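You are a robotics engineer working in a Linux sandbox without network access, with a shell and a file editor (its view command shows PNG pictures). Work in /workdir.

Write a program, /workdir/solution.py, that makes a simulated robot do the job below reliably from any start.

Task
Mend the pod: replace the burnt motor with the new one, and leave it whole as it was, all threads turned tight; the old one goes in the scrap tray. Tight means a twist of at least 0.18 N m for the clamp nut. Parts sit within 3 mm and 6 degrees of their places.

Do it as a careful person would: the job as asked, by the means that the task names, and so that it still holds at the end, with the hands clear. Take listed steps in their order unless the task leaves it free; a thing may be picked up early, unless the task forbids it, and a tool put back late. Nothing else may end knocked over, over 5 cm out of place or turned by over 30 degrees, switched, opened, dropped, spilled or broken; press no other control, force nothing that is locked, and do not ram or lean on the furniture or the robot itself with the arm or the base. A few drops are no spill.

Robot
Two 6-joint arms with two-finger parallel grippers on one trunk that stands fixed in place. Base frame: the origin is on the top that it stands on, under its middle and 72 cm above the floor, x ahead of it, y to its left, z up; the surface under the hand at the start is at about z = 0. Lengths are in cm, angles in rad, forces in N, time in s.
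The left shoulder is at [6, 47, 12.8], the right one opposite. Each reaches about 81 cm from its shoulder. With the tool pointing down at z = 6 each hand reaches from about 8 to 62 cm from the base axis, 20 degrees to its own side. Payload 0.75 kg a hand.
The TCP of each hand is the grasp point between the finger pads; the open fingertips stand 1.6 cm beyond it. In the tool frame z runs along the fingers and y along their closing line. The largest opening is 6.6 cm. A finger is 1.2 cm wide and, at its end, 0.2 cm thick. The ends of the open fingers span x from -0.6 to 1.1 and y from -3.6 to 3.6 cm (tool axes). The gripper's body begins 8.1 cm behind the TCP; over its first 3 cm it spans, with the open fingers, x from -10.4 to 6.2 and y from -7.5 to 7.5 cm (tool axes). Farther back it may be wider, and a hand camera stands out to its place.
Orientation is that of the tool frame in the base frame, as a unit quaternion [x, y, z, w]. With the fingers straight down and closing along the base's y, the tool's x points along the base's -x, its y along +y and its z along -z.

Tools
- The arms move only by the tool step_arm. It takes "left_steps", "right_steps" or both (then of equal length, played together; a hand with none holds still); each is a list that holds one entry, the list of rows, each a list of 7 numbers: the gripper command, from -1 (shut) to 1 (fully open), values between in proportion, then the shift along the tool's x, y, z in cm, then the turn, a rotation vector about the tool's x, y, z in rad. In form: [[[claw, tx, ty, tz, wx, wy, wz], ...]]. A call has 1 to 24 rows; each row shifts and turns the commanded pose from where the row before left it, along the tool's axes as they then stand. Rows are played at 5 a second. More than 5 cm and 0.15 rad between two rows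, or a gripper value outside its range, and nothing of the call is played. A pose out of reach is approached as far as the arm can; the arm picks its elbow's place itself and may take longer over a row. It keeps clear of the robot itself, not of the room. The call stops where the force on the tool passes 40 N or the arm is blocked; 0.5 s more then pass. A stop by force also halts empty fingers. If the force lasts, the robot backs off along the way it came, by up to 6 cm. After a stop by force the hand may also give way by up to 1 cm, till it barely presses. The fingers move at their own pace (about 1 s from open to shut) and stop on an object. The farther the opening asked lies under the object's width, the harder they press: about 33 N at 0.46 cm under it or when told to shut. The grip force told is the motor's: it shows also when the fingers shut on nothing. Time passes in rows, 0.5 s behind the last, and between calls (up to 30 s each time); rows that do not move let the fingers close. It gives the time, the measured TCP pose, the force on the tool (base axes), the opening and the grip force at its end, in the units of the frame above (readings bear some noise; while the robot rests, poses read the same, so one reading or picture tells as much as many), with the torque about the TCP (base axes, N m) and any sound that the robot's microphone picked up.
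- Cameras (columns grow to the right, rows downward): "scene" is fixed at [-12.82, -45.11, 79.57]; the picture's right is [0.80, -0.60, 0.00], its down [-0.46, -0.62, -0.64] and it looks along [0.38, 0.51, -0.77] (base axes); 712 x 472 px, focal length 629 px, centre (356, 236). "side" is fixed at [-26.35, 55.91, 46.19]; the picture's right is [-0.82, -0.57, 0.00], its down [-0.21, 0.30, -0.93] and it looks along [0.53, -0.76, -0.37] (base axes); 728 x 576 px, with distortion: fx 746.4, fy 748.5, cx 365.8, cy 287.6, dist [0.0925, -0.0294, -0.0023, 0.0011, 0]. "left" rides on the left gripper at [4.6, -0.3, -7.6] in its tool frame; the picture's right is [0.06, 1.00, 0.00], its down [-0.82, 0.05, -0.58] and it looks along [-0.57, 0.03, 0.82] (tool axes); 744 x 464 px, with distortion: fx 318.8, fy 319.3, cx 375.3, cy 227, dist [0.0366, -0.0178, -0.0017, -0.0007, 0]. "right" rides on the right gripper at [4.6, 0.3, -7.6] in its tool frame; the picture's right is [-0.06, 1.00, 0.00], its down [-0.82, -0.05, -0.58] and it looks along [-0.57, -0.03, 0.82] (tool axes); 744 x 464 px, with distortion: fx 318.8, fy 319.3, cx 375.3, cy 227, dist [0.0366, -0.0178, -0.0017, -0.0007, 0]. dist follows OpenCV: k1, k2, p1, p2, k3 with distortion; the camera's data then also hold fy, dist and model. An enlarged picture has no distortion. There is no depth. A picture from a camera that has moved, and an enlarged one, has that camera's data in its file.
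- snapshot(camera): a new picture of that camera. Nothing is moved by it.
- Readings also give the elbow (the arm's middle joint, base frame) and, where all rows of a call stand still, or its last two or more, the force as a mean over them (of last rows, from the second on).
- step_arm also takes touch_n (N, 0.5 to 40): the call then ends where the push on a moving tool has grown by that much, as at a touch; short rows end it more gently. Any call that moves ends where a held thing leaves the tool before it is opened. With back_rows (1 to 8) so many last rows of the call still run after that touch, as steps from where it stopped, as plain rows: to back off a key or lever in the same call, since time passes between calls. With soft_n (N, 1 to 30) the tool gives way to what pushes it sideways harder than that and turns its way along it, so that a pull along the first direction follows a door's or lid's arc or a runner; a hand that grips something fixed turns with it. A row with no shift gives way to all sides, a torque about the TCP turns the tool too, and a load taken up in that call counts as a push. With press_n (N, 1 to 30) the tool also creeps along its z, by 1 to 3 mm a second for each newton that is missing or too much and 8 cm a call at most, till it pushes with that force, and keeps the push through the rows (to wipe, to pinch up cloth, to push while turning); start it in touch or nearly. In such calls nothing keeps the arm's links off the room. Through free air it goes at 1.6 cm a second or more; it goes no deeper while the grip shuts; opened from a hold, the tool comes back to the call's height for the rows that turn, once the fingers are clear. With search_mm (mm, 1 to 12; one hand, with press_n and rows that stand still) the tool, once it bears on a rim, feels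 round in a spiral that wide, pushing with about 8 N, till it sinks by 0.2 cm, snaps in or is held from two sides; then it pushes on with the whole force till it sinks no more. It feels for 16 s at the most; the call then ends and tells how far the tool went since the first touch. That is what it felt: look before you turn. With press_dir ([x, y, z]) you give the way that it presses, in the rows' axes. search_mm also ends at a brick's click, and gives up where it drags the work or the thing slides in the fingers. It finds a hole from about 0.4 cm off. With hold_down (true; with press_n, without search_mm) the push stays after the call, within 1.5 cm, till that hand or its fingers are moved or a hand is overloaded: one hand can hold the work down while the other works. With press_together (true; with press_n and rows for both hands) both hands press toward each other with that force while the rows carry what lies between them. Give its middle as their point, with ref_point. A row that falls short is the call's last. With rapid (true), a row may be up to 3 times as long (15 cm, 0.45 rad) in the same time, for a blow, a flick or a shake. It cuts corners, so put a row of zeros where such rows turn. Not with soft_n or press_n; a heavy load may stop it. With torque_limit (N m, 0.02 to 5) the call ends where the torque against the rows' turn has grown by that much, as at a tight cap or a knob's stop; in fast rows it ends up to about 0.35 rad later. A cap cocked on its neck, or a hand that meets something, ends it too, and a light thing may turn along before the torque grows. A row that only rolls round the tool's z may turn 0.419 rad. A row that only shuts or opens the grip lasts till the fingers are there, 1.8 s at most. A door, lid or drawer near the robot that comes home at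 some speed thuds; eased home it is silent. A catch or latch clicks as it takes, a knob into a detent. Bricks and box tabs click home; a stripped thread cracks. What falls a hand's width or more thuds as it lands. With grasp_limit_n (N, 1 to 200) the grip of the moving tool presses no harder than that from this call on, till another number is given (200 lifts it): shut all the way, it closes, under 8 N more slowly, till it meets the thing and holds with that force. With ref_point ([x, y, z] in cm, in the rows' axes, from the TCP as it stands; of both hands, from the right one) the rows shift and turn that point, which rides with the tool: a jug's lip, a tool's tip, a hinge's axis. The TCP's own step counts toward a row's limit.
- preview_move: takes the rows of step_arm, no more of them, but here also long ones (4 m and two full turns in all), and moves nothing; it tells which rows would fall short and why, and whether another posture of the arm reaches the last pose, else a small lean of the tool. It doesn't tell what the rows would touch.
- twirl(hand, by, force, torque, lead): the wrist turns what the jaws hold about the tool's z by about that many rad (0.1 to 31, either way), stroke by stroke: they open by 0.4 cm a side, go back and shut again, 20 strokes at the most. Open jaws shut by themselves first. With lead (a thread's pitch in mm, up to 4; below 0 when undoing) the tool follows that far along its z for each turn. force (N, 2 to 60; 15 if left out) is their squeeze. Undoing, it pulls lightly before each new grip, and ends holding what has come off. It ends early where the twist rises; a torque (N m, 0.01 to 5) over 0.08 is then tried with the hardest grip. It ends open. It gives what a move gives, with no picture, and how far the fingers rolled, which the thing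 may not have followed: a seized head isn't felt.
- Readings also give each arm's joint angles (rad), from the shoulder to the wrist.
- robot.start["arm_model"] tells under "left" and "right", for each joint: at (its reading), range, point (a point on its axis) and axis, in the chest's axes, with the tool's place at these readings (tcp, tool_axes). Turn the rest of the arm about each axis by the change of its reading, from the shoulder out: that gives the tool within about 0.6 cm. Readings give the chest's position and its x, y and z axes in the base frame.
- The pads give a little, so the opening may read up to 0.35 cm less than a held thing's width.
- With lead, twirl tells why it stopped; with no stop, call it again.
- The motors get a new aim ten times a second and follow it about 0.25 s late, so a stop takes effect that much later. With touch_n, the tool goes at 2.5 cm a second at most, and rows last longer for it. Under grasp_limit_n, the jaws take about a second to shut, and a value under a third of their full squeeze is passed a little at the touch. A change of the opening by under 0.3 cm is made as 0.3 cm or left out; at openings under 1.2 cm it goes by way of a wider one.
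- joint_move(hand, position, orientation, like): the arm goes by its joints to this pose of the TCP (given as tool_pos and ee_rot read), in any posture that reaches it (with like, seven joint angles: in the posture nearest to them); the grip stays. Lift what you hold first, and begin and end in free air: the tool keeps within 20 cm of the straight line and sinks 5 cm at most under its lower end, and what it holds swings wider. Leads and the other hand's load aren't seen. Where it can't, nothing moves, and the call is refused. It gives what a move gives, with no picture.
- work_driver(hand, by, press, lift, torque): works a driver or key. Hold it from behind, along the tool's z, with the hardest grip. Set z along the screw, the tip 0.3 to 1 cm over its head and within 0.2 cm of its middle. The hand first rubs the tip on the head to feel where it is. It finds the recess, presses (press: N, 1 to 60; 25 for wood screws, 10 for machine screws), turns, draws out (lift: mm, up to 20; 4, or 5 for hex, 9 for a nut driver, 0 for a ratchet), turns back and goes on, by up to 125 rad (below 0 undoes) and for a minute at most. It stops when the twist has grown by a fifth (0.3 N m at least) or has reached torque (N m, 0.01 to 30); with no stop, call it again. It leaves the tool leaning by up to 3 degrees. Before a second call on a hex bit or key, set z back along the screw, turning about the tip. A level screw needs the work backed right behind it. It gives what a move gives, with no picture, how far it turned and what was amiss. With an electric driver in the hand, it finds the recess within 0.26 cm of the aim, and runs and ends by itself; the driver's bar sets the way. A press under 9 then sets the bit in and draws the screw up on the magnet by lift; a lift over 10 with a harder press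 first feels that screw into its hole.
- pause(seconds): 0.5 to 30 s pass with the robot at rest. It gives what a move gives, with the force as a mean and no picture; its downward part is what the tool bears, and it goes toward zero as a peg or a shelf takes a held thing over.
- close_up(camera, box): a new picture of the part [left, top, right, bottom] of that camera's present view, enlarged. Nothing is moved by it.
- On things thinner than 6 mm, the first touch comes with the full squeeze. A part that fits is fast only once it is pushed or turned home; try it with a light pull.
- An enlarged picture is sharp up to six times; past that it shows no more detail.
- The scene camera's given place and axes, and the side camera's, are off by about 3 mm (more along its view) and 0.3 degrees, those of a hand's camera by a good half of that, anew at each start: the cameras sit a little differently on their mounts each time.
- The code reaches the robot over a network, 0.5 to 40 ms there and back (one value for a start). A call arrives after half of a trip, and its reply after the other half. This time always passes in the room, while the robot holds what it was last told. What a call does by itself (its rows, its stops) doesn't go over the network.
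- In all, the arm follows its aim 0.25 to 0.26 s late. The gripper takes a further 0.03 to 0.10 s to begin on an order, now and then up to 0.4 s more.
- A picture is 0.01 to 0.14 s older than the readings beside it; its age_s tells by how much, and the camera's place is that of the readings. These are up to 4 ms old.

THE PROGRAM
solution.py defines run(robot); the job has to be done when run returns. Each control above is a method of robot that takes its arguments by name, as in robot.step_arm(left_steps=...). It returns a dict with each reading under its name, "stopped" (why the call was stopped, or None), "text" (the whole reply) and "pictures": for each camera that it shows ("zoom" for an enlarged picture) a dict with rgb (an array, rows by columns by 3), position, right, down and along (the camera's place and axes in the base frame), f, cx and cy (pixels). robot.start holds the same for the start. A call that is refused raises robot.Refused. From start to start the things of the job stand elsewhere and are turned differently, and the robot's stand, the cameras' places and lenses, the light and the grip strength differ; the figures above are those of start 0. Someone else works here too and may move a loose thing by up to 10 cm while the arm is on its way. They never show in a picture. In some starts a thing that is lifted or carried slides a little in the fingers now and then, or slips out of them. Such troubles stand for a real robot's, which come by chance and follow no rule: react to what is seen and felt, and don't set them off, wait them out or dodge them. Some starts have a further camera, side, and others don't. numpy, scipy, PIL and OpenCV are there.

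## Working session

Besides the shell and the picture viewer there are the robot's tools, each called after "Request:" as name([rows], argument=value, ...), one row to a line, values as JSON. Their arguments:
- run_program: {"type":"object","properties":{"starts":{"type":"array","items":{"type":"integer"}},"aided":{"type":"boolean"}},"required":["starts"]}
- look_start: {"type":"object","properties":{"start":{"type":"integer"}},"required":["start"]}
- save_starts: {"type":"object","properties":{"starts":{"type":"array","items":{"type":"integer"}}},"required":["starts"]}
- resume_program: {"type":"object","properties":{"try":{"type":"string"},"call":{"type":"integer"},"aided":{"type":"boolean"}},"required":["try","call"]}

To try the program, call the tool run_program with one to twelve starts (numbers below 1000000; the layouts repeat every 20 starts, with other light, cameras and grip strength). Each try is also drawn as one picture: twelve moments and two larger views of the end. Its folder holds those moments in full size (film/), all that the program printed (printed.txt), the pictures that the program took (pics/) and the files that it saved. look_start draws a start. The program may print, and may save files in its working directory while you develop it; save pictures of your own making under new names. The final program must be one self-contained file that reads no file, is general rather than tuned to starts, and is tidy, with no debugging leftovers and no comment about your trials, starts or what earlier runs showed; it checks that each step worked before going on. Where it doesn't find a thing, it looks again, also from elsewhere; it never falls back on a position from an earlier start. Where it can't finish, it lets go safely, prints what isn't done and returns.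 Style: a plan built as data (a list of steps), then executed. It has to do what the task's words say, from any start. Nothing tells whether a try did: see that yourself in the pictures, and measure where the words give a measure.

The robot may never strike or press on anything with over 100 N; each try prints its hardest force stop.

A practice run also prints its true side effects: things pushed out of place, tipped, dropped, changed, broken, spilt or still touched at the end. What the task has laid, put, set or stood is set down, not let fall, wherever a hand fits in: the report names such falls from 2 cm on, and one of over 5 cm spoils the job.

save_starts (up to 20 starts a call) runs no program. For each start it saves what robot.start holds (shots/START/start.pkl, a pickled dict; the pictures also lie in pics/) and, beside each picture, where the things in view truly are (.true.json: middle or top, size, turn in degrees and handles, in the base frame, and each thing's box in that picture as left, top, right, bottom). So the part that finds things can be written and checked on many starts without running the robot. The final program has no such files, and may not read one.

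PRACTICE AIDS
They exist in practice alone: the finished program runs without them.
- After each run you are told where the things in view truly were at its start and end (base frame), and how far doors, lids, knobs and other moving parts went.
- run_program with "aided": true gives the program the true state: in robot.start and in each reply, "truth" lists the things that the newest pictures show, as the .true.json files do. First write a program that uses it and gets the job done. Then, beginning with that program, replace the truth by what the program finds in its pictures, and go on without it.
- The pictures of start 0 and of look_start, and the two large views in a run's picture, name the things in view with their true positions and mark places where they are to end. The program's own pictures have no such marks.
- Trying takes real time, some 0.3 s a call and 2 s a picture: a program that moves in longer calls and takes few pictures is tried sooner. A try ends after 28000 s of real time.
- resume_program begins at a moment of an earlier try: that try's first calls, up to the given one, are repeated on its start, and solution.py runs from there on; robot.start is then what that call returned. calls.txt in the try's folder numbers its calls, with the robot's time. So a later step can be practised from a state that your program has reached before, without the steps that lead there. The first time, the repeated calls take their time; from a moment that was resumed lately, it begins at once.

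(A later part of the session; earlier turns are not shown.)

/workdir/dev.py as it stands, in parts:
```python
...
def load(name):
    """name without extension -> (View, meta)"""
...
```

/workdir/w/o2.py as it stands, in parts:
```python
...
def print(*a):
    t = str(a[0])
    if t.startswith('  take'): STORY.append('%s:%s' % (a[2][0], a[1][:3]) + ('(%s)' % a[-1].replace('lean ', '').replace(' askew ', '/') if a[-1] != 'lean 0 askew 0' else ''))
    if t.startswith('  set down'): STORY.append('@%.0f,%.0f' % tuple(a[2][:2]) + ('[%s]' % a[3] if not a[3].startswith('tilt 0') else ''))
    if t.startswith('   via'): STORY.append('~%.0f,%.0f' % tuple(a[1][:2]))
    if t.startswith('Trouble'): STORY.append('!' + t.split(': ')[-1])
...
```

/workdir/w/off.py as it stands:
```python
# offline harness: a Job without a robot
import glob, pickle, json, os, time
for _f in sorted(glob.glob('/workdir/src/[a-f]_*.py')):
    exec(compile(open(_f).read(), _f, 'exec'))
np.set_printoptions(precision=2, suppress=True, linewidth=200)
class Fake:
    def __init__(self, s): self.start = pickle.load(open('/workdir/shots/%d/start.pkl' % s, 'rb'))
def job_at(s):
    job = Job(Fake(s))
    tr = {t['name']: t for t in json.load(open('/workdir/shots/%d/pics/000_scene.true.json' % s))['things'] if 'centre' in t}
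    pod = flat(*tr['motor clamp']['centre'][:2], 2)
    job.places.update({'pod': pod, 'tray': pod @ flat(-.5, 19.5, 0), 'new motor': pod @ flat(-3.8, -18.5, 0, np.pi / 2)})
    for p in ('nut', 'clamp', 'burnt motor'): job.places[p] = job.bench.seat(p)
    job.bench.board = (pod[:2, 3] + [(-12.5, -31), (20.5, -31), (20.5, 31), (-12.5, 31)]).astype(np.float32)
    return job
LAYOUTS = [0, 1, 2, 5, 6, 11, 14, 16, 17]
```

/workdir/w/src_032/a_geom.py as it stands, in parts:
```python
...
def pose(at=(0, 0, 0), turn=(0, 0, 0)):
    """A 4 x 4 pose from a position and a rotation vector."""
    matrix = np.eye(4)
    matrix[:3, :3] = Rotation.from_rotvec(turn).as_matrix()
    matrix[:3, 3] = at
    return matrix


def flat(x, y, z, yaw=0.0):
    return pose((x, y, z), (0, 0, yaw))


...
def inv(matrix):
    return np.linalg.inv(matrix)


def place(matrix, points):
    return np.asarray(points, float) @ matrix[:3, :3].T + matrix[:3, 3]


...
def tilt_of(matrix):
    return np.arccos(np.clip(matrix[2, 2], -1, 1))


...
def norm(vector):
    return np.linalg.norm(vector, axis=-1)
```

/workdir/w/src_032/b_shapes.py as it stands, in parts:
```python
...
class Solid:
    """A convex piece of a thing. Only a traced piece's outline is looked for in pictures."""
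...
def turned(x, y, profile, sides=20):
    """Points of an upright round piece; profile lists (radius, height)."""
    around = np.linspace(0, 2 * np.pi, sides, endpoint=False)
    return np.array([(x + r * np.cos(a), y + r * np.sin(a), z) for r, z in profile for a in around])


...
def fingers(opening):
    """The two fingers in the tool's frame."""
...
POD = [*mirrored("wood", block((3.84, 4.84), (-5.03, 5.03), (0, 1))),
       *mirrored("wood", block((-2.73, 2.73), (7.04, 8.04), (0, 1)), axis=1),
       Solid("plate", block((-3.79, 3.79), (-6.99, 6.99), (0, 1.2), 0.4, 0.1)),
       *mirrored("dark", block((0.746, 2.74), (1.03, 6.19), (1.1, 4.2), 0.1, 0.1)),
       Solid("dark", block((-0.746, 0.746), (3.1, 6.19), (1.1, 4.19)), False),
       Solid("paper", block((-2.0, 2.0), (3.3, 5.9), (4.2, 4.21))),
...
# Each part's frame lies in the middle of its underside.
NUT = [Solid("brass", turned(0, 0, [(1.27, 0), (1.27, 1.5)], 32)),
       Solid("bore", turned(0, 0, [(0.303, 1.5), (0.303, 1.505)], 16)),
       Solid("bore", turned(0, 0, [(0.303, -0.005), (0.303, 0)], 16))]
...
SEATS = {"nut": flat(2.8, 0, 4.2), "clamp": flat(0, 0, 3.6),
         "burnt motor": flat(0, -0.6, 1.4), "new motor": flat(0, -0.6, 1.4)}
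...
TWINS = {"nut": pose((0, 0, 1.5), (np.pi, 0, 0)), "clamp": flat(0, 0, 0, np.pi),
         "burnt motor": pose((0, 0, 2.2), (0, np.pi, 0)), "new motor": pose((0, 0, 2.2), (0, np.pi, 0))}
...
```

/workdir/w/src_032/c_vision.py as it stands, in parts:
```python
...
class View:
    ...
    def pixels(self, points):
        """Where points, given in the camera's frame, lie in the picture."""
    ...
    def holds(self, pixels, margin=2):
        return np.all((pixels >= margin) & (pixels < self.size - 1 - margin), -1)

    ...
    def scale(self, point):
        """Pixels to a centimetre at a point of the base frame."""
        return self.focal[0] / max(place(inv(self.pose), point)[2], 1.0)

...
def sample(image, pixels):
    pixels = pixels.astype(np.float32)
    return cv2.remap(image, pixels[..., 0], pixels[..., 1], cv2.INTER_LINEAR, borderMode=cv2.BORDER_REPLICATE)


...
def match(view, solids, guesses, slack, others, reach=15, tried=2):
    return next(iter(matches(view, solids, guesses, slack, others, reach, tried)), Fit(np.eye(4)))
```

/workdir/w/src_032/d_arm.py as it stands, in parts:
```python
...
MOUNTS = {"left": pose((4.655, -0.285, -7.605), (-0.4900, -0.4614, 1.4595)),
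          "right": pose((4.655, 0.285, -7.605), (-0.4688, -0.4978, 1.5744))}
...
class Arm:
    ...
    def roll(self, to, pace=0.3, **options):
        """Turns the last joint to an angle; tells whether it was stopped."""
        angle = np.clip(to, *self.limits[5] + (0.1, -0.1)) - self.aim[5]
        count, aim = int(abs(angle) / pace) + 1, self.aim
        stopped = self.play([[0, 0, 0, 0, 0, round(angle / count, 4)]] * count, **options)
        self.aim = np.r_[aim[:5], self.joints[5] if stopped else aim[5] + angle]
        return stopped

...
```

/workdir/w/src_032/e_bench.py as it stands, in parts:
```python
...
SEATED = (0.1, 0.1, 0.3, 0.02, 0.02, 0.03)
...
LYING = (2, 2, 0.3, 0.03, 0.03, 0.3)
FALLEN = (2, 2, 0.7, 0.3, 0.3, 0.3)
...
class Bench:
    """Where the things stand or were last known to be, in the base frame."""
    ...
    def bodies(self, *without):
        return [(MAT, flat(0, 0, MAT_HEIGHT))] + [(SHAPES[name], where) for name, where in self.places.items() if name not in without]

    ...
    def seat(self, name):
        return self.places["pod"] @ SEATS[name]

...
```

```bash
cd /workdir && grep -n "#dbg" src/*.py | cut -c1-170; cat w/o2.py | head -70
```

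```text
src/d_arm.py:238:            print('      glide off', shift, 'behind %.2f' % behind, 'lag', (self.aim - self.joints) * 1000, self.reading('contact_force'))  #dbg
src/d_arm.py:275:        print('   mount', self.side, gap(self.pose, fit.where), round(fit.share, 2), fit.count)  #dbg
src/e_bench.py:133:        print('     fallen', ['%.2f/%d room %.1f tilt %.0f' % (fit.share, fit.count, things.clearance(shape, fit.where), np.degrees(tilt_of(fit.where))
src/f_job.py:129:            print('   spot', name, view.camera, 'p%s' % self.robot.pic, ['%.2f/%d' % (fit.share, fit.count) for fit in fits])  #dbg
src/f_job.py:149:        print('   LOCATE', name, (inv(self.places['pod']) @ self.places[name])[:3, 3], 'yaw %.0f tilt %.0f' % tuple(np.degrees([yaw_of(self.places[name])
src/f_job.py:169:        self.robot.keep(pose=view.pose, mount=arm.mount, opening=arm.opening, places=dict(self.places), held=arm.held, board=self.bench.board)  #dbg
src/f_job.py:170:        print('   look p%d %s %.2f/%d' % (self.robot.pic, arm.side[0], fit.share, fit.count), 'tcp', (inv(pod) @ arm.pose)[:3, 3], 'yaw %.0f' % np.degree
src/f_job.py:179:        self.robot.keep(part=(name, fit.where), guess=guess, slack=slack)  #dbg
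src/f_job.py:180:        print('   sight', name, '%.2f/%d' % (fit.share, fit.count), 'moved', fit.where[:3, 3] - guess[:3, 3], np.degrees(turn_of(fit.where @ inv(guess)))
src/f_job.py:229:        print('   travel off', arm.off(way[-1]))  #dbg
src/f_job.py:240:            print('   rise', round(height, 2), arm.reading('contact_force'))  #dbg
src/f_job.py:249:            print('   via', (inv(self.places['pod']) @ via)[:3, 3])  #dbg
src/f_job.py:299:        print('  take', name, arm.side, 'width', grip.width, 'cost %.2f' % grip.cost, 'lean %.0f askew %.0f' % tuple(np.degrees([lean_of(self.places[name
src/f_job.py:318:        print('   settled', arm.off(goal))  #dbg
src/f_job.py:383:        print('  set down', name, (inv(self.places['pod']) @ goal)[:3, 3], 'tilt %.0f lean %.0f' % tuple(np.degrees([tilt_of(goal), lean_of(goal @ inv(ar
src/f_job.py:413:            print('   blocked', off)  #dbg
src/f_job.py:425:                print('   SLIP', arm.held, (inv(self.places['pod']) @ arm.pose @ arm.load)[:3, 3])  #dbg
src/f_job.py:519:            print('   stroke', arm.off(self.over_stud(arm), np.zeros(3)), arm.reading('contact_force'), arm.reading('wrist_torque'), arm.opening)  #dbg
src/f_job.py:562:            print('   stroke', stopped, arm.joints[5], arm.off(self.over_stud(arm), np.zeros(3)), arm.reading('contact_force'), arm.reading('wrist_torque
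src/f_job.py:583:                print('   tight', arm.joints[5], round(arm.aim[5], 3), arm.reading('contact_force'), arm.reading('wrist_torque'), arm.opening, self.robot
src/f_job.py:624:    robot = Spy(robot)  #dbg
src/f_job.py:627:        robot.checkpoint(job, number, step[0])  #dbg
# kinematic dry run of the plan with random displacements
exec(open('/workdir/w/off.py').read())
import sys, builtins
MODE = sys.argv[3] if len(sys.argv) > 3 else 'move'
STORY = []
usual0 = lambda name, w, last: w if name == "new motor" else usual(name, Fit(w), last)
def print(*a):
    t = str(a[0])
    if t.startswith('  take'): STORY.append('%s:%s' % (a[2][0], a[1][:3]) + ('(%s)' % a[-1].replace('lean ', '').replace(' askew ', '/') if a[-1] != 'lean 0 askew 0' else ''))
    if t.startswith('  set down'): STORY.append('@%.0f,%.0f' % tuple(a[2][:2]) + ('[%s]' % a[3] if not a[3].startswith('tilt 0') else ''))
    if t.startswith('   via'): STORY.append('~%.0f,%.0f' % tuple(a[1][:2]))
    if t.startswith('Trouble'): STORY.append('!' + t.split(': ')[-1])
def follow(self, poses):
    path = self.postures(poses); self.joints = self.aim = path[-1]; self.read = poses[-1]; self.trace += [p[2, 3] for p in poses] if self.held else []
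Arm.trace = []
Arm.follow = follow
Arm.settle = lambda self, goal, *a, **k: self.move(goal)
def glide(self, goal, point=FINGERTIPS, push=8, way=UP):
    self.postures([goal])
    if self.held and goal[2, 3] < self.pose[2, 3]: goal = raised(goal, 0.8 if push == 9 else 1.5)
    self.move(goal); return True
Arm.glide = glide
def grip(self, opening, force=200):
    self.opening = opening or self.opening - 0.9; self.claw = 0 if opening else -1
Arm.grip = grip
def roll(self, to, **k):
    to = np.clip(to, -2.95, 2.95); self.read = self.read @ pose(turn=(0, 0, to - self.joints[5])); self.joints = np.r_[self.joints[:5], to]; self.aim = self.joints; return False
Arm.roll = roll
Arm.calibrate = lambda self: setattr(self, 'calibrated', True)
def look(self, arm):
    if arm.held: self.places[arm.held] = arm.pose @ arm.load
Job.look = look
def sight(self, arm, name, guess, slack):
    self.look(arm); self.places[name] = arm.pose @ arm.load if guess is None else guess; return True
Job.sight = sight
def topple(name, w):
    """the face that a part falls onto"""
    pts = np.concatenate([s.points for s in SHAPES[name]]); com = np.array({'nut': (0, 0, .75), 'clamp': (0, 0, .5)}.get(name, (0, -.6, 1.1)))
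    R = Rotation.from_matrix(w[:3, :3]); height = lambda R: -R.apply(pts - com)[:, 2].min()
    for step in (0.03, 0.01, 0.003):
        for _ in range(200):
            best = min((Rotation.from_rotvec(step * np.array((np.cos(a), np.sin(a), 0))) * R for a in np.arange(0, 6.28, 0.1309)), key=height)
            if height(best) >= height(R) - 1e-6: break
            R = best
    r = resting(name, pose(turn=R.as_rotvec())); r[:2, 3] = place(w, com)[:2] - R.apply(com)[:2]
    return r
def locate(self, name):
    for _ in self.circle(self.places[name]): break
    if tilt_of(self.places[name]) > 0.1: self.places[name] = usual0(name, topple(name, self.places[name]), self.places[name])
    self.missing.discard(name)
Job.locate = locate
def disturb(job, name, rng):
    shape = Cluster([(SHAPES[name], np.eye(4))]); things = Cluster(job.bench.bodies(name)[1:])
    for _ in range(100):
        a, r = rng.uniform(0, 6.28), rng.uniform(5, 10)
        w = pose((r * np.cos(a), r * np.sin(a), 0)) @ job.places[name] @ flat(0, 0, 0, rng.normal() * 0.15)
        if MODE == 'fall': w = usual0(name, topple(name, pose(w[:3, 3], Rotation.random(random_state=rng.integers(1e9)).as_rotvec())), w)
        if min(map(job.bench.inset, place(w, shape.points))) > 0 and things.clearance(shape, w) > 1.0:
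            job.places[name] = w; STORY.append('<%s %.0f,%.0f t%.0f>' % (name[:3], *(w[:2, 3] - job.places['pod'][:2, 3]), np.degrees(tilt_of(w)))); return
Fake.Refused = KeyboardInterrupt
def dry(s, seed):
    job = job_at(s); STORY.clear(); rng = np.random.default_rng(seed * 100 + s); Arm.trace.clear(); t0 = time.time()
    arm = job.go_to_stud(); arm.move(job.over_stud(arm)); arm.roll(-2.9); arm.grip(0)
    arm.held, arm.load = 'nut', inv(arm.pose) @ job.places['nut']; job.rise(arm); arm.roll(0); job.look(arm)
    ok = True
    for step, name in ((Job.put_aside, 'nut'), (Job.put_aside, 'clamp'), (Job.scrap, 'burnt motor'), (Job.fit, 'new motor'), (Job.fit, 'clamp'), (Job.insert, 'nut')):
        if seed and step in (Job.fit, Job.insert): disturb(job, name, rng)
        ok = ok and job.attempt(name, step, name)
    builtins.print(s, seed, 'OK' if ok else 'FAIL', job.places['pod'][:2, 3], ' '.join(STORY)[:600], 'top %.1f' % max(Arm.trace), '%.0fs' % (time.time() - t0), flush=True)
if __name__ == '__main__':
```

```bash
cd /workdir && python3 - <<'E'
import cv2,numpy as np
ims=[cv2.imread('runs/033_start317/pics/%s.png'%n) for n in ('132_zoom','388_zoom','392_zoom','468_zoom')]
print([i.shape for i in ims])
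a=[cv2.resize(cv2.imread('runs/033_start317/pics/%s_right.png'%n)[y-60:y+60,x-96:x+96],(744,464),interpolation=cv2.INTER_CUBIC) for n,x,y in (('861',372,180),('454',362,170))]
ims=[cv2.resize(i,(744,464)) for i in ims]+a
cv2.imwrite('w/t.png',np.vstack([np.hstack(ims[i:i+2]) for i in (0,2,4)]))
E
```

```text
[(462, 744, 3), (462, 744, 3), (462, 744, 3), (462, 744, 3)]
```

View /workdir/w/t.png

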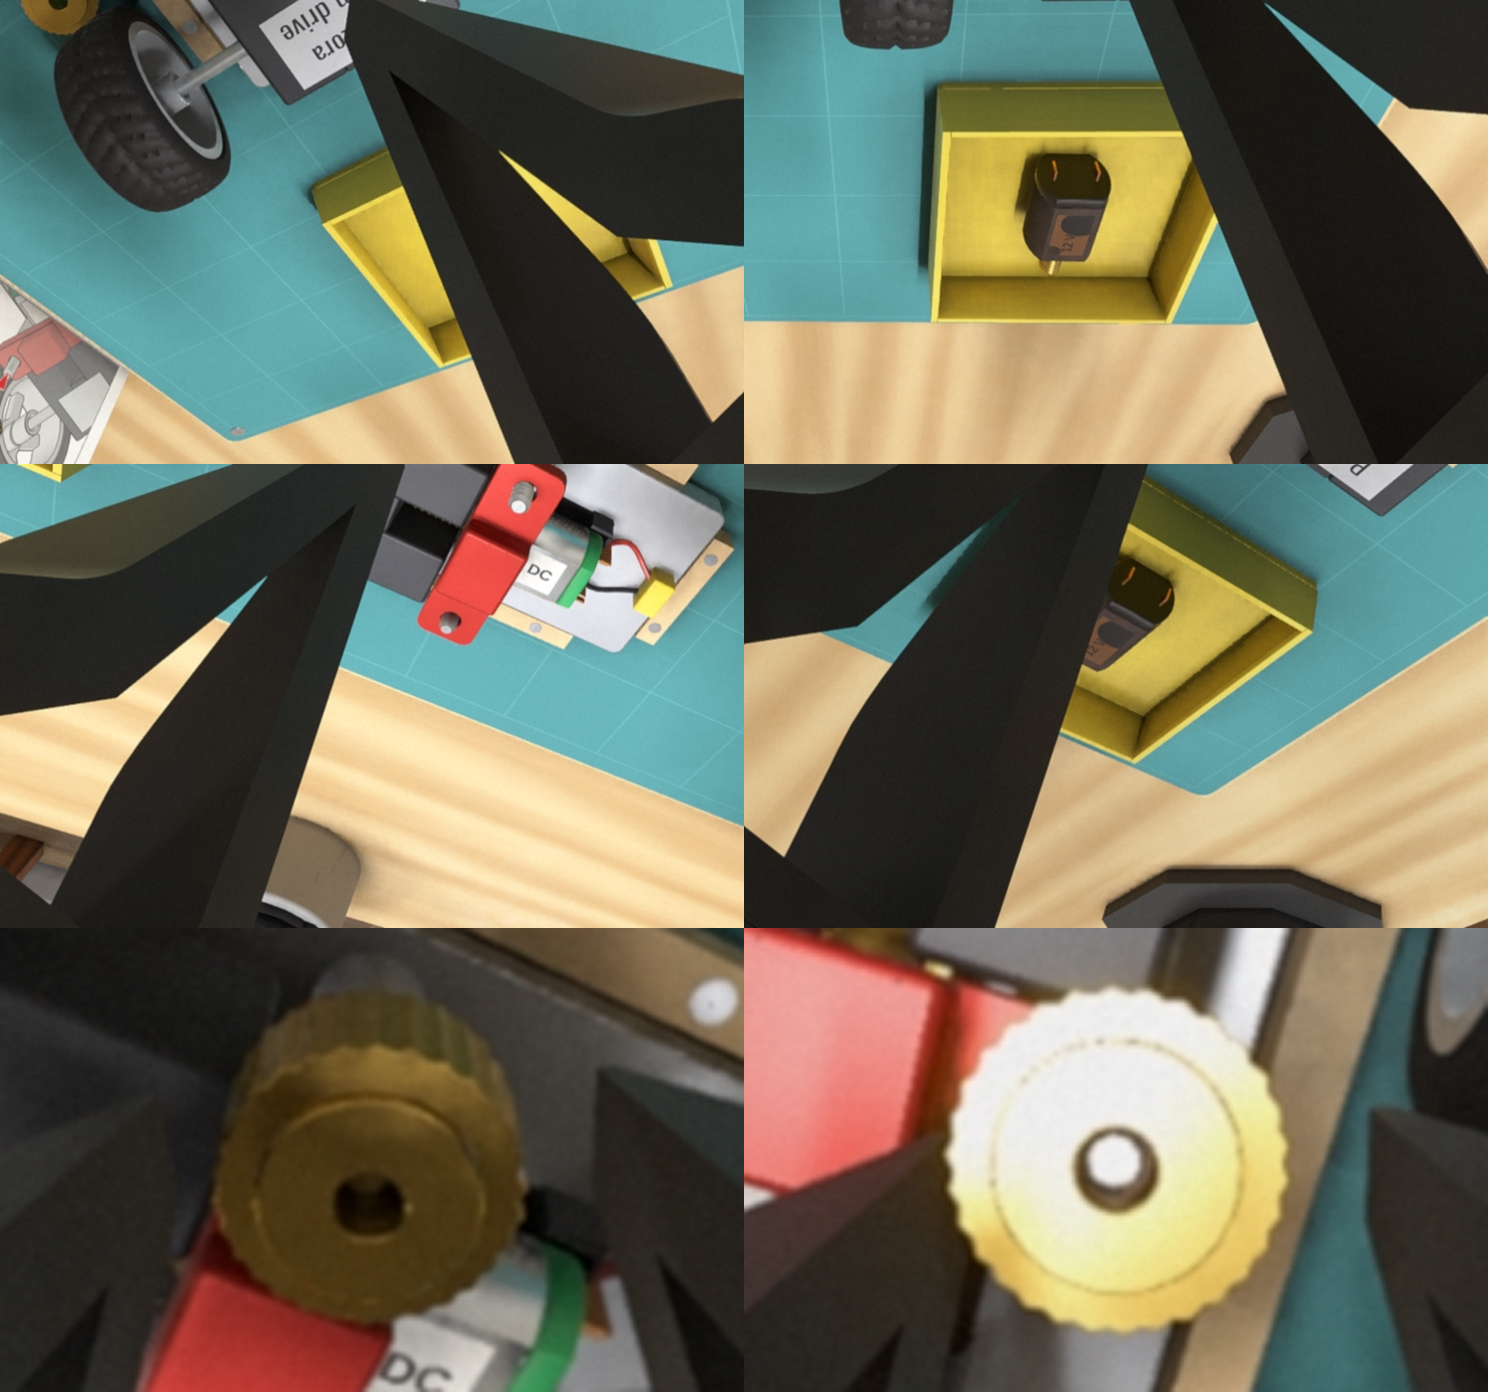

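```bash
cd /workdir && cat > w/nm.py <<'E'
exec(open('/workdir/dev.py').read())
import sys,re
def model(c,r=0.9,traced=True):
    return [Solid("brass", turned(0, 0, [(1.27, c), (1.27, 1.5)], 32)), Solid("brass", turned(0, 0, [(r, 0), (r, c)], 16), traced),
       Solid("bore", turned(0, 0, [(0.303, 1.5), (0.303, 1.505)], 16)), Solid("bore", turned(0, 0, [(0.303, -0.005), (0.303, 0)], 16))]
MODELS={'old':NUT,'c.2':model(.2),'c.3':model(.3),'c.3u':model(.3,traced=False),'c.4':model(.4)}
res={}
for run in sys.argv[1:]:
  for d in sorted(glob.glob('runs/%s_*'%run)):
    for f in sorted(glob.glob(d+'/p*.pkl')):
        m=pickle.load(open(f,'rb'))
        if 'part' not in m or m['part'][0]!='nut' or not m.get('truth'): continue
        T={t['name']:t for t in m['truth'] if 'centre' in t}
        if 'clamp nut' not in T: continue
        v,m=load(f[:-4]); v.pose=m['pose']; v.foreground=[(fingers(m['opening']),inv(m['mount']))]
        b=Bench(); b.places=dict(m['places']); t=T['clamp nut']; z=t['centre'][2]-0.75
        kind='held' if m['held'] else 'stud' if z>5 else 'mat'
        if kind=='stud':
            ph=(-(t['yaw']+90)/360*0.1+0.1*0)%0.1; ph=((t['yaw']+90)/3600)%0.1
            z=min((6.2+ph+0.1*k for k in range(-1,8)),key=lambda c:abs(c-z))
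        if t['tilt']>5: continue
        for k,M in MODELS.items():
            fit=match(v,M,[m['guess']],m['slack'],b.bodies('nut'),9 if m['slack']==SEATED else 36,3)
            res.setdefault((kind,m['cam'],k),[]).append((fit.where[2,3]-z,fit.share,fit.count,*(fit.where[:2,3]-(m['places']['pod']@SEATS['nut'])[:2,3])*(kind=='stud')))
for k in sorted(res):
    a=np.array(res[k]); print(k,len(a),'dz %.3f +- %.3f'%(a[:,0].mean(),a[:,0].std()),'share %.2f min %.2f'%(a[:,1].mean(),a[:,1].min()),'count %.0f min %d'%(a[:,2].mean(),a[:,2].min()),'xy',a[:,3:].mean(0),a[:,3:].std(0))
E
OMP_NUM_THREADS=1 python3 w/nm.py 032
```

```text
('held', 'left', 'c.2') 37 dz -0.013 +- 0.059 share 0.87 min 0.63 count 57 min 36 xy [0. 0.] [0. 0.]
('held', 'left', 'c.3') 37 dz 0.004 +- 0.063 share 0.87 min 0.63 count 57 min 36 xy [0. 0.] [0. 0.]
('held', 'left', 'c.3u') 37 dz 0.004 +- 0.063 share 0.87 min 0.63 count 57 min 36 xy [0. 0.] [0. 0.]
('held', 'left', 'c.4') 37 dz 0.010 +- 0.076 share 0.86 min 0.60 count 56 min 35 xy [0. 0.] [0. 0.]
('held', 'left', 'old') 37 dz -0.042 +- 0.060 share 0.88 min 0.70 count 58 min 40 xy [0. 0.] [0. 0.]
('held', 'right', 'c.2') 67 dz -0.023 +- 0.055 share 0.90 min 0.75 count 60 min 43 xy [0. 0.] [0. 0.]
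('held', 'right', 'c.3') 67 dz 0.020 +- 0.065 share 0.90 min 0.74 count 61 min 35 xy [0. 0.] [0. 0.]
('held', 'right', 'c.3u') 67 dz 0.020 +- 0.065 share 0.90 min 0.74 count 61 min 35 xy [0. 0.] [0. 0.]
('held', 'right', 'c.4') 67 dz 0.024 +- 0.078 share 0.83 min 0.64 count 57 min 34 xy [0. 0.] [0. 0.]
('held', 'right', 'old') 67 dz -0.074 +- 0.068 share 0.86 min 0.70 count 57 min 44 xy [0. 0.] [0. 0.]
('mat', 'left', 'c.2') 12 dz -0.022 +- 0.070 share 0.96 min 0.93 count 72 min 63 xy [0. 0.] [0. 0.]
('mat', 'left', 'c.3') 12 dz 0.025 +- 0.063 share 0.95 min 0.92 count 71 min 65 xy [0. 0.] [0. 0.]
('mat', 'left', 'c.3u') 12 dz 0.025 +- 0.063 share 0.95 min 0.92 count 71 min 65 xy [0. 0.] [0. 0.]
('mat', 'left', 'c.4') 12 dz 0.066 +- 0.059 share 0.94 min 0.90 count 71 min 64 xy [0. 0.] [0. 0.]
('mat', 'left', 'old') 12 dz -0.099 +- 0.081 share 0.96 min 0.94 count 72 min 66 xy [0. 0.] [0. 0.]
('mat', 'right', 'c.2') 25 dz -0.007 +- 0.094 share 0.92 min 0.00 count 71 min 0 xy [0. 0.] [0. 0.]
('mat', 'right', 'c.3') 25 dz 0.059 +- 0.112 share 0.92 min 0.00 count 70 min 0 xy [0. 0.] [0. 0.]
('mat', 'right', 'c.3u') 25 dz 0.059 +- 0.112 share 0.92 min 0.00 count 70 min 0 xy [0. 0.] [0. 0.]
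('mat', 'right', 'c.4') 25 dz 0.110 +- 0.126 share 0.89 min 0.00 count 68 min 0 xy [0. 0.] [0. 0.]
('mat', 'right', 'old') 25 dz -0.104 +- 0.078 share 0.87 min 0.00 count 66 min 0 xy [0. 0.] [0. 0.]
('stud', 'left', 'c.2') 69 dz 0.028 +- 0.043 share 0.86 min 0.71 count 49 min 39 xy [0.004 0.002] [0.02  0.014]
('stud', 'left', 'c.3') 69 dz 0.046 +- 0.046 share 0.86 min 0.73 count 49 min 38 xy [ 0.014 -0.003] [0.026 0.017]
('stud', 'left', 'c.3u') 69 dz 0.046 +- 0.046 share 0.86 min 0.73 count 49 min 38 xy [ 0.014 -0.003] [0.026 0.017]
('stud', 'left', 'c.4') 69 dz 0.051 +- 0.052 share 0.84 min 0.58 count 47 min 31 xy [ 0.017 -0.003] [0.031 0.021]
('stud', 'left', 'old') 69 dz 0.010 +- 0.044 share 0.81 min 0.65 count 48 min 40 xy [-0.005  0.007] [0.016 0.018]
('stud', 'right', 'c.2') 143 dz -0.010 +- 0.047 share 0.91 min 0.73 count 55 min 43 xy [-0.01  0.02] [0.016 0.02 ]
('stud', 'right', 'c.3') 143 dz 0.021 +- 0.048 share 0.91 min 0.74 count 54 min 42 xy [0.002 0.036] [0.022 0.022]
('stud', 'right', 'c.3u') 143 dz 0.021 +- 0.048 share 0.91 min 0.74 count 54 min 42 xy [0.002 0.036] [0.022 0.022]
('stud', 'right', 'c.4') 143 dz 0.028 +- 0.063 share 0.88 min 0.68 count 51 min 39 xy [0.009 0.037] [0.028 0.029]
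('stud', 'right', 'old') 143 dz -0.051 +- 0.054 share 0.85 min 0.73 count 53 min 45 xy [-0.025 -0.005] [0.018 0.032]
```

```bash
cd /workdir && cp -r src w/src_033 && python3 - <<'E'
import re
p='src/b_shapes.py'
import glob
p=glob.glob('src/b_*.py')[0]; s=open(p).read()
s=s.replace('''NUT = [Solid("brass", turned(0, 0, [(1.27, 0), (1.27, 1.5)], 32)),
''','''NUT = [Solid("brass", turned(0, 0, [(1.27, 0.25), (1.27, 1.5)], 32)),
       Solid("brass", turned(0, 0, [(0.9, 0), (0.9, 0.25)], 16), False),
''')
open(p,'w').write(s)
E
cat > w/ring_data.py <<'E'
# collects (view, fitted upright pose, others, label)
exec(open('/workdir/dev.py').read())
import sys
data=[]
def add(v,guess,b,label,name,slack=FALLEN):
    fit=match(v,NUT,[guess],slack,b.bodies('nut'),36,3)
    if fit.share>0.6 and fit.count>30:
        c=view_c=v.pixels(place(inv(v.pose)@fit.where,(0,0,.75)))
        data.append((name,label,v.pose,v.foreground,fit.where,dict(b.places)))
    return fit
pod=flat(33.7,-1,2.0); b=Bench(); b.places={'pod':pod}
for n in ('clamp','new motor'): b.places[n]=b.seat(n)
for n in [131,135,139,382,387,391,396,400,404,464,467,473,476,484,501,518,650,962,973,1298,1594,1902,2218,2507,2815]:
    f='runs/033_start317/pics/%03d_right'%n
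    v,_=load(f); v.foreground=[(fingers(3.44 if n>470 else 6.6 if n in (131,387,391,396,464,467) else 3),inv(MOUNTS['right']))]
    fit=match(v,POD,[pod@flat(0,0,z,y) for z in (-1.4,-0.7,0,0.7) for y in (-0.07,0,0.07)],(0.7,0.7,0.7,.03,.03,.03),b.bodies('pod'),48,3)
    v.pose=pod@inv(fit.where)@v.pose
    g=b.seat('nut') if n>450 else flat(40.3,-0.5,2)
    r=add(v,g,b,1,f,LYING); print(n,round(fit.share,2),round(r.share,2),r.count,r.where[:3,3])
for d in sorted(glob.glob('runs/03[0124]_*')):
    k=0
    for f in sorted(glob.glob(d+'/p*.pkl')):
        m=pickle.load(open(f,'rb'))
        if 'pose' not in m or m['held']=='nut' or 'nut' not in m['places']: continue
        v,m=load(f[:-4]); v.pose=m['pose']; v.foreground=[(fingers(m['opening']),inv(m['mount']))]
        b=Bench(); b.places=dict(m['places'])
        if tilt_of(b.places['nut'])>0.2 or v.scale(b.places['nut'][:3,3])<13: continue
        if b.places['nut'][2,3]>5 and v.scale(b.places['nut'][:3,3])>26 and (k:=k+1)%5: continue
        if not v.holds(v.pixels(place(inv(v.pose)@b.places['nut'],(0,0,.75))),40): continue
        add(v,b.places['nut'],b,0,f[:-4],LYING)
pickle.dump(data,open('w/ring.pkl','wb')); print(len(data))
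E
OMP_NUM_THREADS=1 timeout 550 python3 w/ring_data.py
```

```text
131 0.97 0.88 45 [40.784 -0.993  1.992]
135 0.86 0.73 22 [40.632 -0.943  1.977]
139 0.84 0.7 21 [40.582 -0.944  1.997]
382 0.87 0.43 20 [40.917 -0.907  1.987]
387 0.77 0.76 38 [40.921 -0.904  1.99 ]
391 0.8 0.91 41 [40.908 -0.952  1.973]
396 0.87 0.88 30 [40.802 -0.905  1.928]
400 0.88 1.0 42 [40.906 -0.913  1.989]
404 0.46 0.83 44 [40.377 -0.925  1.981]
464 0.84 0.78 40 [36.507 -0.93   6.082]
467 0.83 0.45 23 [36.597 -0.969  6.179]
473 0.8 0.74 37 [36.542 -0.88   6.116]
476 0.81 0.78 43 [36.528 -0.911  6.004]
484 0.71 0.87 52 [36.567 -0.888  6.11 ]
501 0.73 0.8 44 [36.552 -0.983  6.086]
518 0.79 0.88 50 [36.508 -0.878  6.128]
650 0.77 0.84 53 [36.55  -0.958  6.05 ]
962 0.76 0.68 44 [36.497 -1.054  6.129]
973 0.75 0.52 28 [36.494 -1.05   6.171]
1298 0.79 0.57 30 [36.517 -1.082  6.188]
1594 0.77 0.58 31 [36.547 -1.085  6.248]
1902 0.74 0.49 27 [36.561 -1.076  6.301]
2218 0.73 0.48 26 [36.558 -1.059  6.316]
2507 0.76 0.44 24 [36.556 -1.085  6.332]
2815 0.78 0.42 22 [36.55  -1.071  6.311]
555
```

```bash
cd /workdir && cat > w/ring.py <<'E'
exec(open('/workdir/dev.py').read())
data=pickle.load(open('w/ring.pkl','rb'))
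R=np.arange(0.48,1.09,0.04)
RINGS=np.array([turned(0,0,[(r,0)],48) for r in R])
out=[]
for name,label,vp,fg,where,places in data:
    v,_=load(name); v.pose=vp; v.foreground=fg; b=Bench(); b.places=places
    tw=where@TWINS['nut']
    f0=match(v,NUT,[where],(.3,.3,.3,.03,.03,.03),b.bodies('nut'),3,1)
    f1=match(v,NUT,[tw],(.3,.3,.3,.03,.03,.03),b.bodies('nut'),3,1)
    sight=v.pose[:3,3]-tw[:3,3]
    P=[]
    for w in (tw,f1.where):
        P.append(sample(v.tones,v.pixels(place(inv(v.pose)@w,RINGS)))[...,0])
    out.append((name,label,f0.share,f1.share,v.scale(where[:3,3]),sight[2]/norm(sight),P))
pickle.dump(out,open('w/ring2.pkl','wb'))
E
OMP_NUM_THREADS=1 python3 w/ring.py; cat > w/ring3.py <<'E'
import pickle,numpy as np
out=pickle.load(open('w/ring2.pkl','rb')); R=np.arange(0.48,1.09,0.04)
def smooth(a,k): return sum(np.roll(a,i,1) for i in range(-k,k+1))/(2*k+1)
S={}
for w in (0,1):
  for k in (0,1,2):
    for hi in (12,13,14):
      for agg in ('mean','median'):
        def st(P,w=w,k=k,hi=hi,agg=agg):
            c=np.abs(np.diff(smooth(P[w],k),axis=0))
            return getattr(np,agg)(c[8:hi].max(0)-c[2:6].max(0))
        S['w%d k%d hi%d %s'%(w,k,hi,agg)]=st
lab=np.array([o[1] for o in out])
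for n,f in S.items():
    v=np.array([f(o[6]) for o in out]); print(n,'pos',np.round(np.sort(v[lab==1])[:5],4),'neg',np.round(np.sort(v[lab==0])[[len(v)//2,-20,-10,-5,-3,-1]],4))
d=np.array([o[3]-o[2] for o in out]); print('share pos',np.round(np.sort(d[lab==1]),2),'neg',np.round(np.sort(d[lab==0])[[len(d)//2,-20,-10,-5,-3,-1]],2))
E
python3 w/ring3.py
```

```text
w0 k0 hi12 mean pos [0.0143 0.0195 0.0214 0.0265 0.0331] neg [0.0001 0.0051 0.0097 0.0291 0.0377 0.0469]
w0 k0 hi12 median pos [0.0083 0.0145 0.0151 0.0173 0.0195] neg [0.     0.0023 0.0029 0.0037 0.0045 0.0065]
w0 k0 hi13 mean pos [0.0169 0.0203 0.0229 0.0278 0.0339] neg [0.0005 0.006  0.0112 0.0328 0.0408 0.0486]
w0 k0 hi13 median pos [0.0145 0.0148 0.0151 0.0173 0.0307] neg [0.0005 0.0033 0.0043 0.0052 0.0067 0.0081]
w0 k0 hi14 mean pos [0.017  0.021  0.0233 0.028  0.0341] neg [0.001  0.0085 0.0137 0.0354 0.0449 0.0559]
w0 k0 hi14 median pos [0.0145 0.0148 0.0162 0.0173 0.0307] neg [0.001  0.0044 0.0058 0.007  0.0074 0.009 ]
w0 k1 hi12 mean pos [0.0109 0.0176 0.0203 0.0262 0.0323] neg [-0.0002  0.0046  0.0096  0.0249  0.0291  0.0346]
w0 k1 hi12 median pos [0.0076 0.0143 0.0145 0.0169 0.0207] neg [-0.0002  0.0017  0.0022  0.0025  0.003   0.0032]
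w0 k1 hi13 mean pos [0.0126 0.0181 0.0219 0.0274 0.0331] neg [0.0001 0.0058 0.0109 0.0267 0.0301 0.0355]
w0 k1 hi13 median pos [0.0099 0.0146 0.0171 0.0171 0.0273] neg [0.     0.0023 0.0029 0.0035 0.0041 0.0043]
w0 k1 hi14 mean pos [0.0127 0.0185 0.0219 0.0274 0.0332] neg [0.0004 0.0075 0.0122 0.0277 0.0316 0.0379]
w0 k1 hi14 median pos [0.0099 0.0146 0.0171 0.0171 0.0273] neg [0.0004 0.0029 0.0039 0.0048 0.0049 0.0059]
w0 k2 hi12 mean pos [0.0103 0.0156 0.0201 0.0263 0.0314] neg [-0.0002  0.0046  0.0096  0.0222  0.0263  0.0295]
w0 k2 hi12 median pos [0.0087 0.014  0.0152 0.0172 0.0229] neg [-0.0002  0.0017  0.0023  0.0027  0.003   0.0044]
w0 k2 hi13 mean pos [0.0117 0.0162 0.0217 0.0274 0.0323] neg [0.0001 0.0057 0.0105 0.0235 0.0269 0.0302]
w0 k2 hi13 median pos [0.0087 0.0152 0.0166 0.0186 0.0279] neg [0.0001 0.0023 0.0028 0.0032 0.0039 0.0055]
w0 k2 hi14 mean pos [0.0117 0.0168 0.0217 0.0274 0.0323] neg [0.0003 0.0069 0.0109 0.0241 0.0278 0.0316]
w0 k2 hi14 median pos [0.0099 0.0152 0.0166 0.0186 0.0279] neg [0.0003 0.0027 0.0032 0.0039 0.0045 0.0055]
w1 k0 hi12 mean pos [0.0087 0.0123 0.0209 0.0244 0.0274] neg [0.     0.005  0.0107 0.0281 0.0323 0.0459]
w1 k0 hi12 median pos [0.0057 0.0099 0.014  0.0163 0.0241] neg [0.0004 0.0028 0.0033 0.0038 0.0043 0.0066]
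w1 k0 hi13 mean pos [0.0176 0.0187 0.023  0.028  0.0332] neg [0.0013 0.0077 0.0168 0.0308 0.0364 0.0494]
w1 k0 hi13 median pos [0.0124 0.0153 0.0158 0.017  0.0241] neg [0.0014 0.0045 0.0056 0.0067 0.007  0.0095]
w1 k0 hi14 mean pos [0.0189 0.0189 0.0236 0.0286 0.0332] neg [0.0036 0.0158 0.022  0.0379 0.0415 0.0549]
w1 k0 hi14 median pos [0.0131 0.0153 0.0158 0.017  0.0257] neg [0.0024 0.0077 0.0088 0.0096 0.0114 0.0137]
w1 k1 hi12 mean pos [0.005  0.0115 0.02   0.0235 0.0274] neg [-0.0003  0.0049  0.0104  0.0207  0.0248  0.0358]
w1 k1 hi12 median pos [0.0058 0.0089 0.0141 0.0161 0.0241] neg [0.0001 0.0023 0.0027 0.0033 0.0037 0.0042]
w1 k1 hi13 mean pos [0.0137 0.0161 0.0223 0.0278 0.0322] neg [0.0007 0.0073 0.0169 0.0248 0.0296 0.0392]
w1 k1 hi13 median pos [0.0083 0.0132 0.0144 0.0172 0.0252] neg [0.0007 0.0035 0.0044 0.0046 0.0049 0.0114]
w1 k1 hi14 mean pos [0.0139 0.0178 0.0223 0.0286 0.0322] neg [0.0029 0.0157 0.0215 0.0274 0.0321 0.0412]
w1 k1 hi14 median pos [0.0099 0.0144 0.0153 0.0172 0.0252] neg [0.0017 0.006  0.0081 0.0112 0.0127 0.021 ]
w1 k2 hi12 mean pos [0.0033 0.0109 0.0198 0.0234 0.0276] neg [-0.0003  0.005   0.0104  0.0196  0.0224  0.0321]
w1 k2 hi12 median pos [0.005  0.0082 0.015  0.0166 0.0261] neg [0.     0.0023 0.0032 0.0039 0.005  0.0055]
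w1 k2 hi13 mean pos [0.0114 0.0144 0.0221 0.0279 0.0317] neg [0.0007 0.0073 0.0167 0.0218 0.0261 0.0352]
w1 k2 hi13 median pos [0.0099 0.0117 0.0152 0.0184 0.0261] neg [0.0007 0.0038 0.0053 0.0067 0.0086 0.0125]
w1 k2 hi14 mean pos [0.0115 0.0164 0.0221 0.0287 0.0317] neg [0.0028 0.0155 0.0197 0.026  0.0285 0.0369]
w1 k2 hi14 median pos [0.0099 0.0122 0.0152 0.0184 0.0261] neg [0.0015 0.0065 0.0088 0.0159 0.0182 0.0209]
share pos [-0.04 -0.02  0.    0.    0.03  0.04  0.04  0.09  0.1   0.11  0.13  0.13
  0.22] neg [-0.16 -0.08 -0.01  0.02  0.02  0.03]
```

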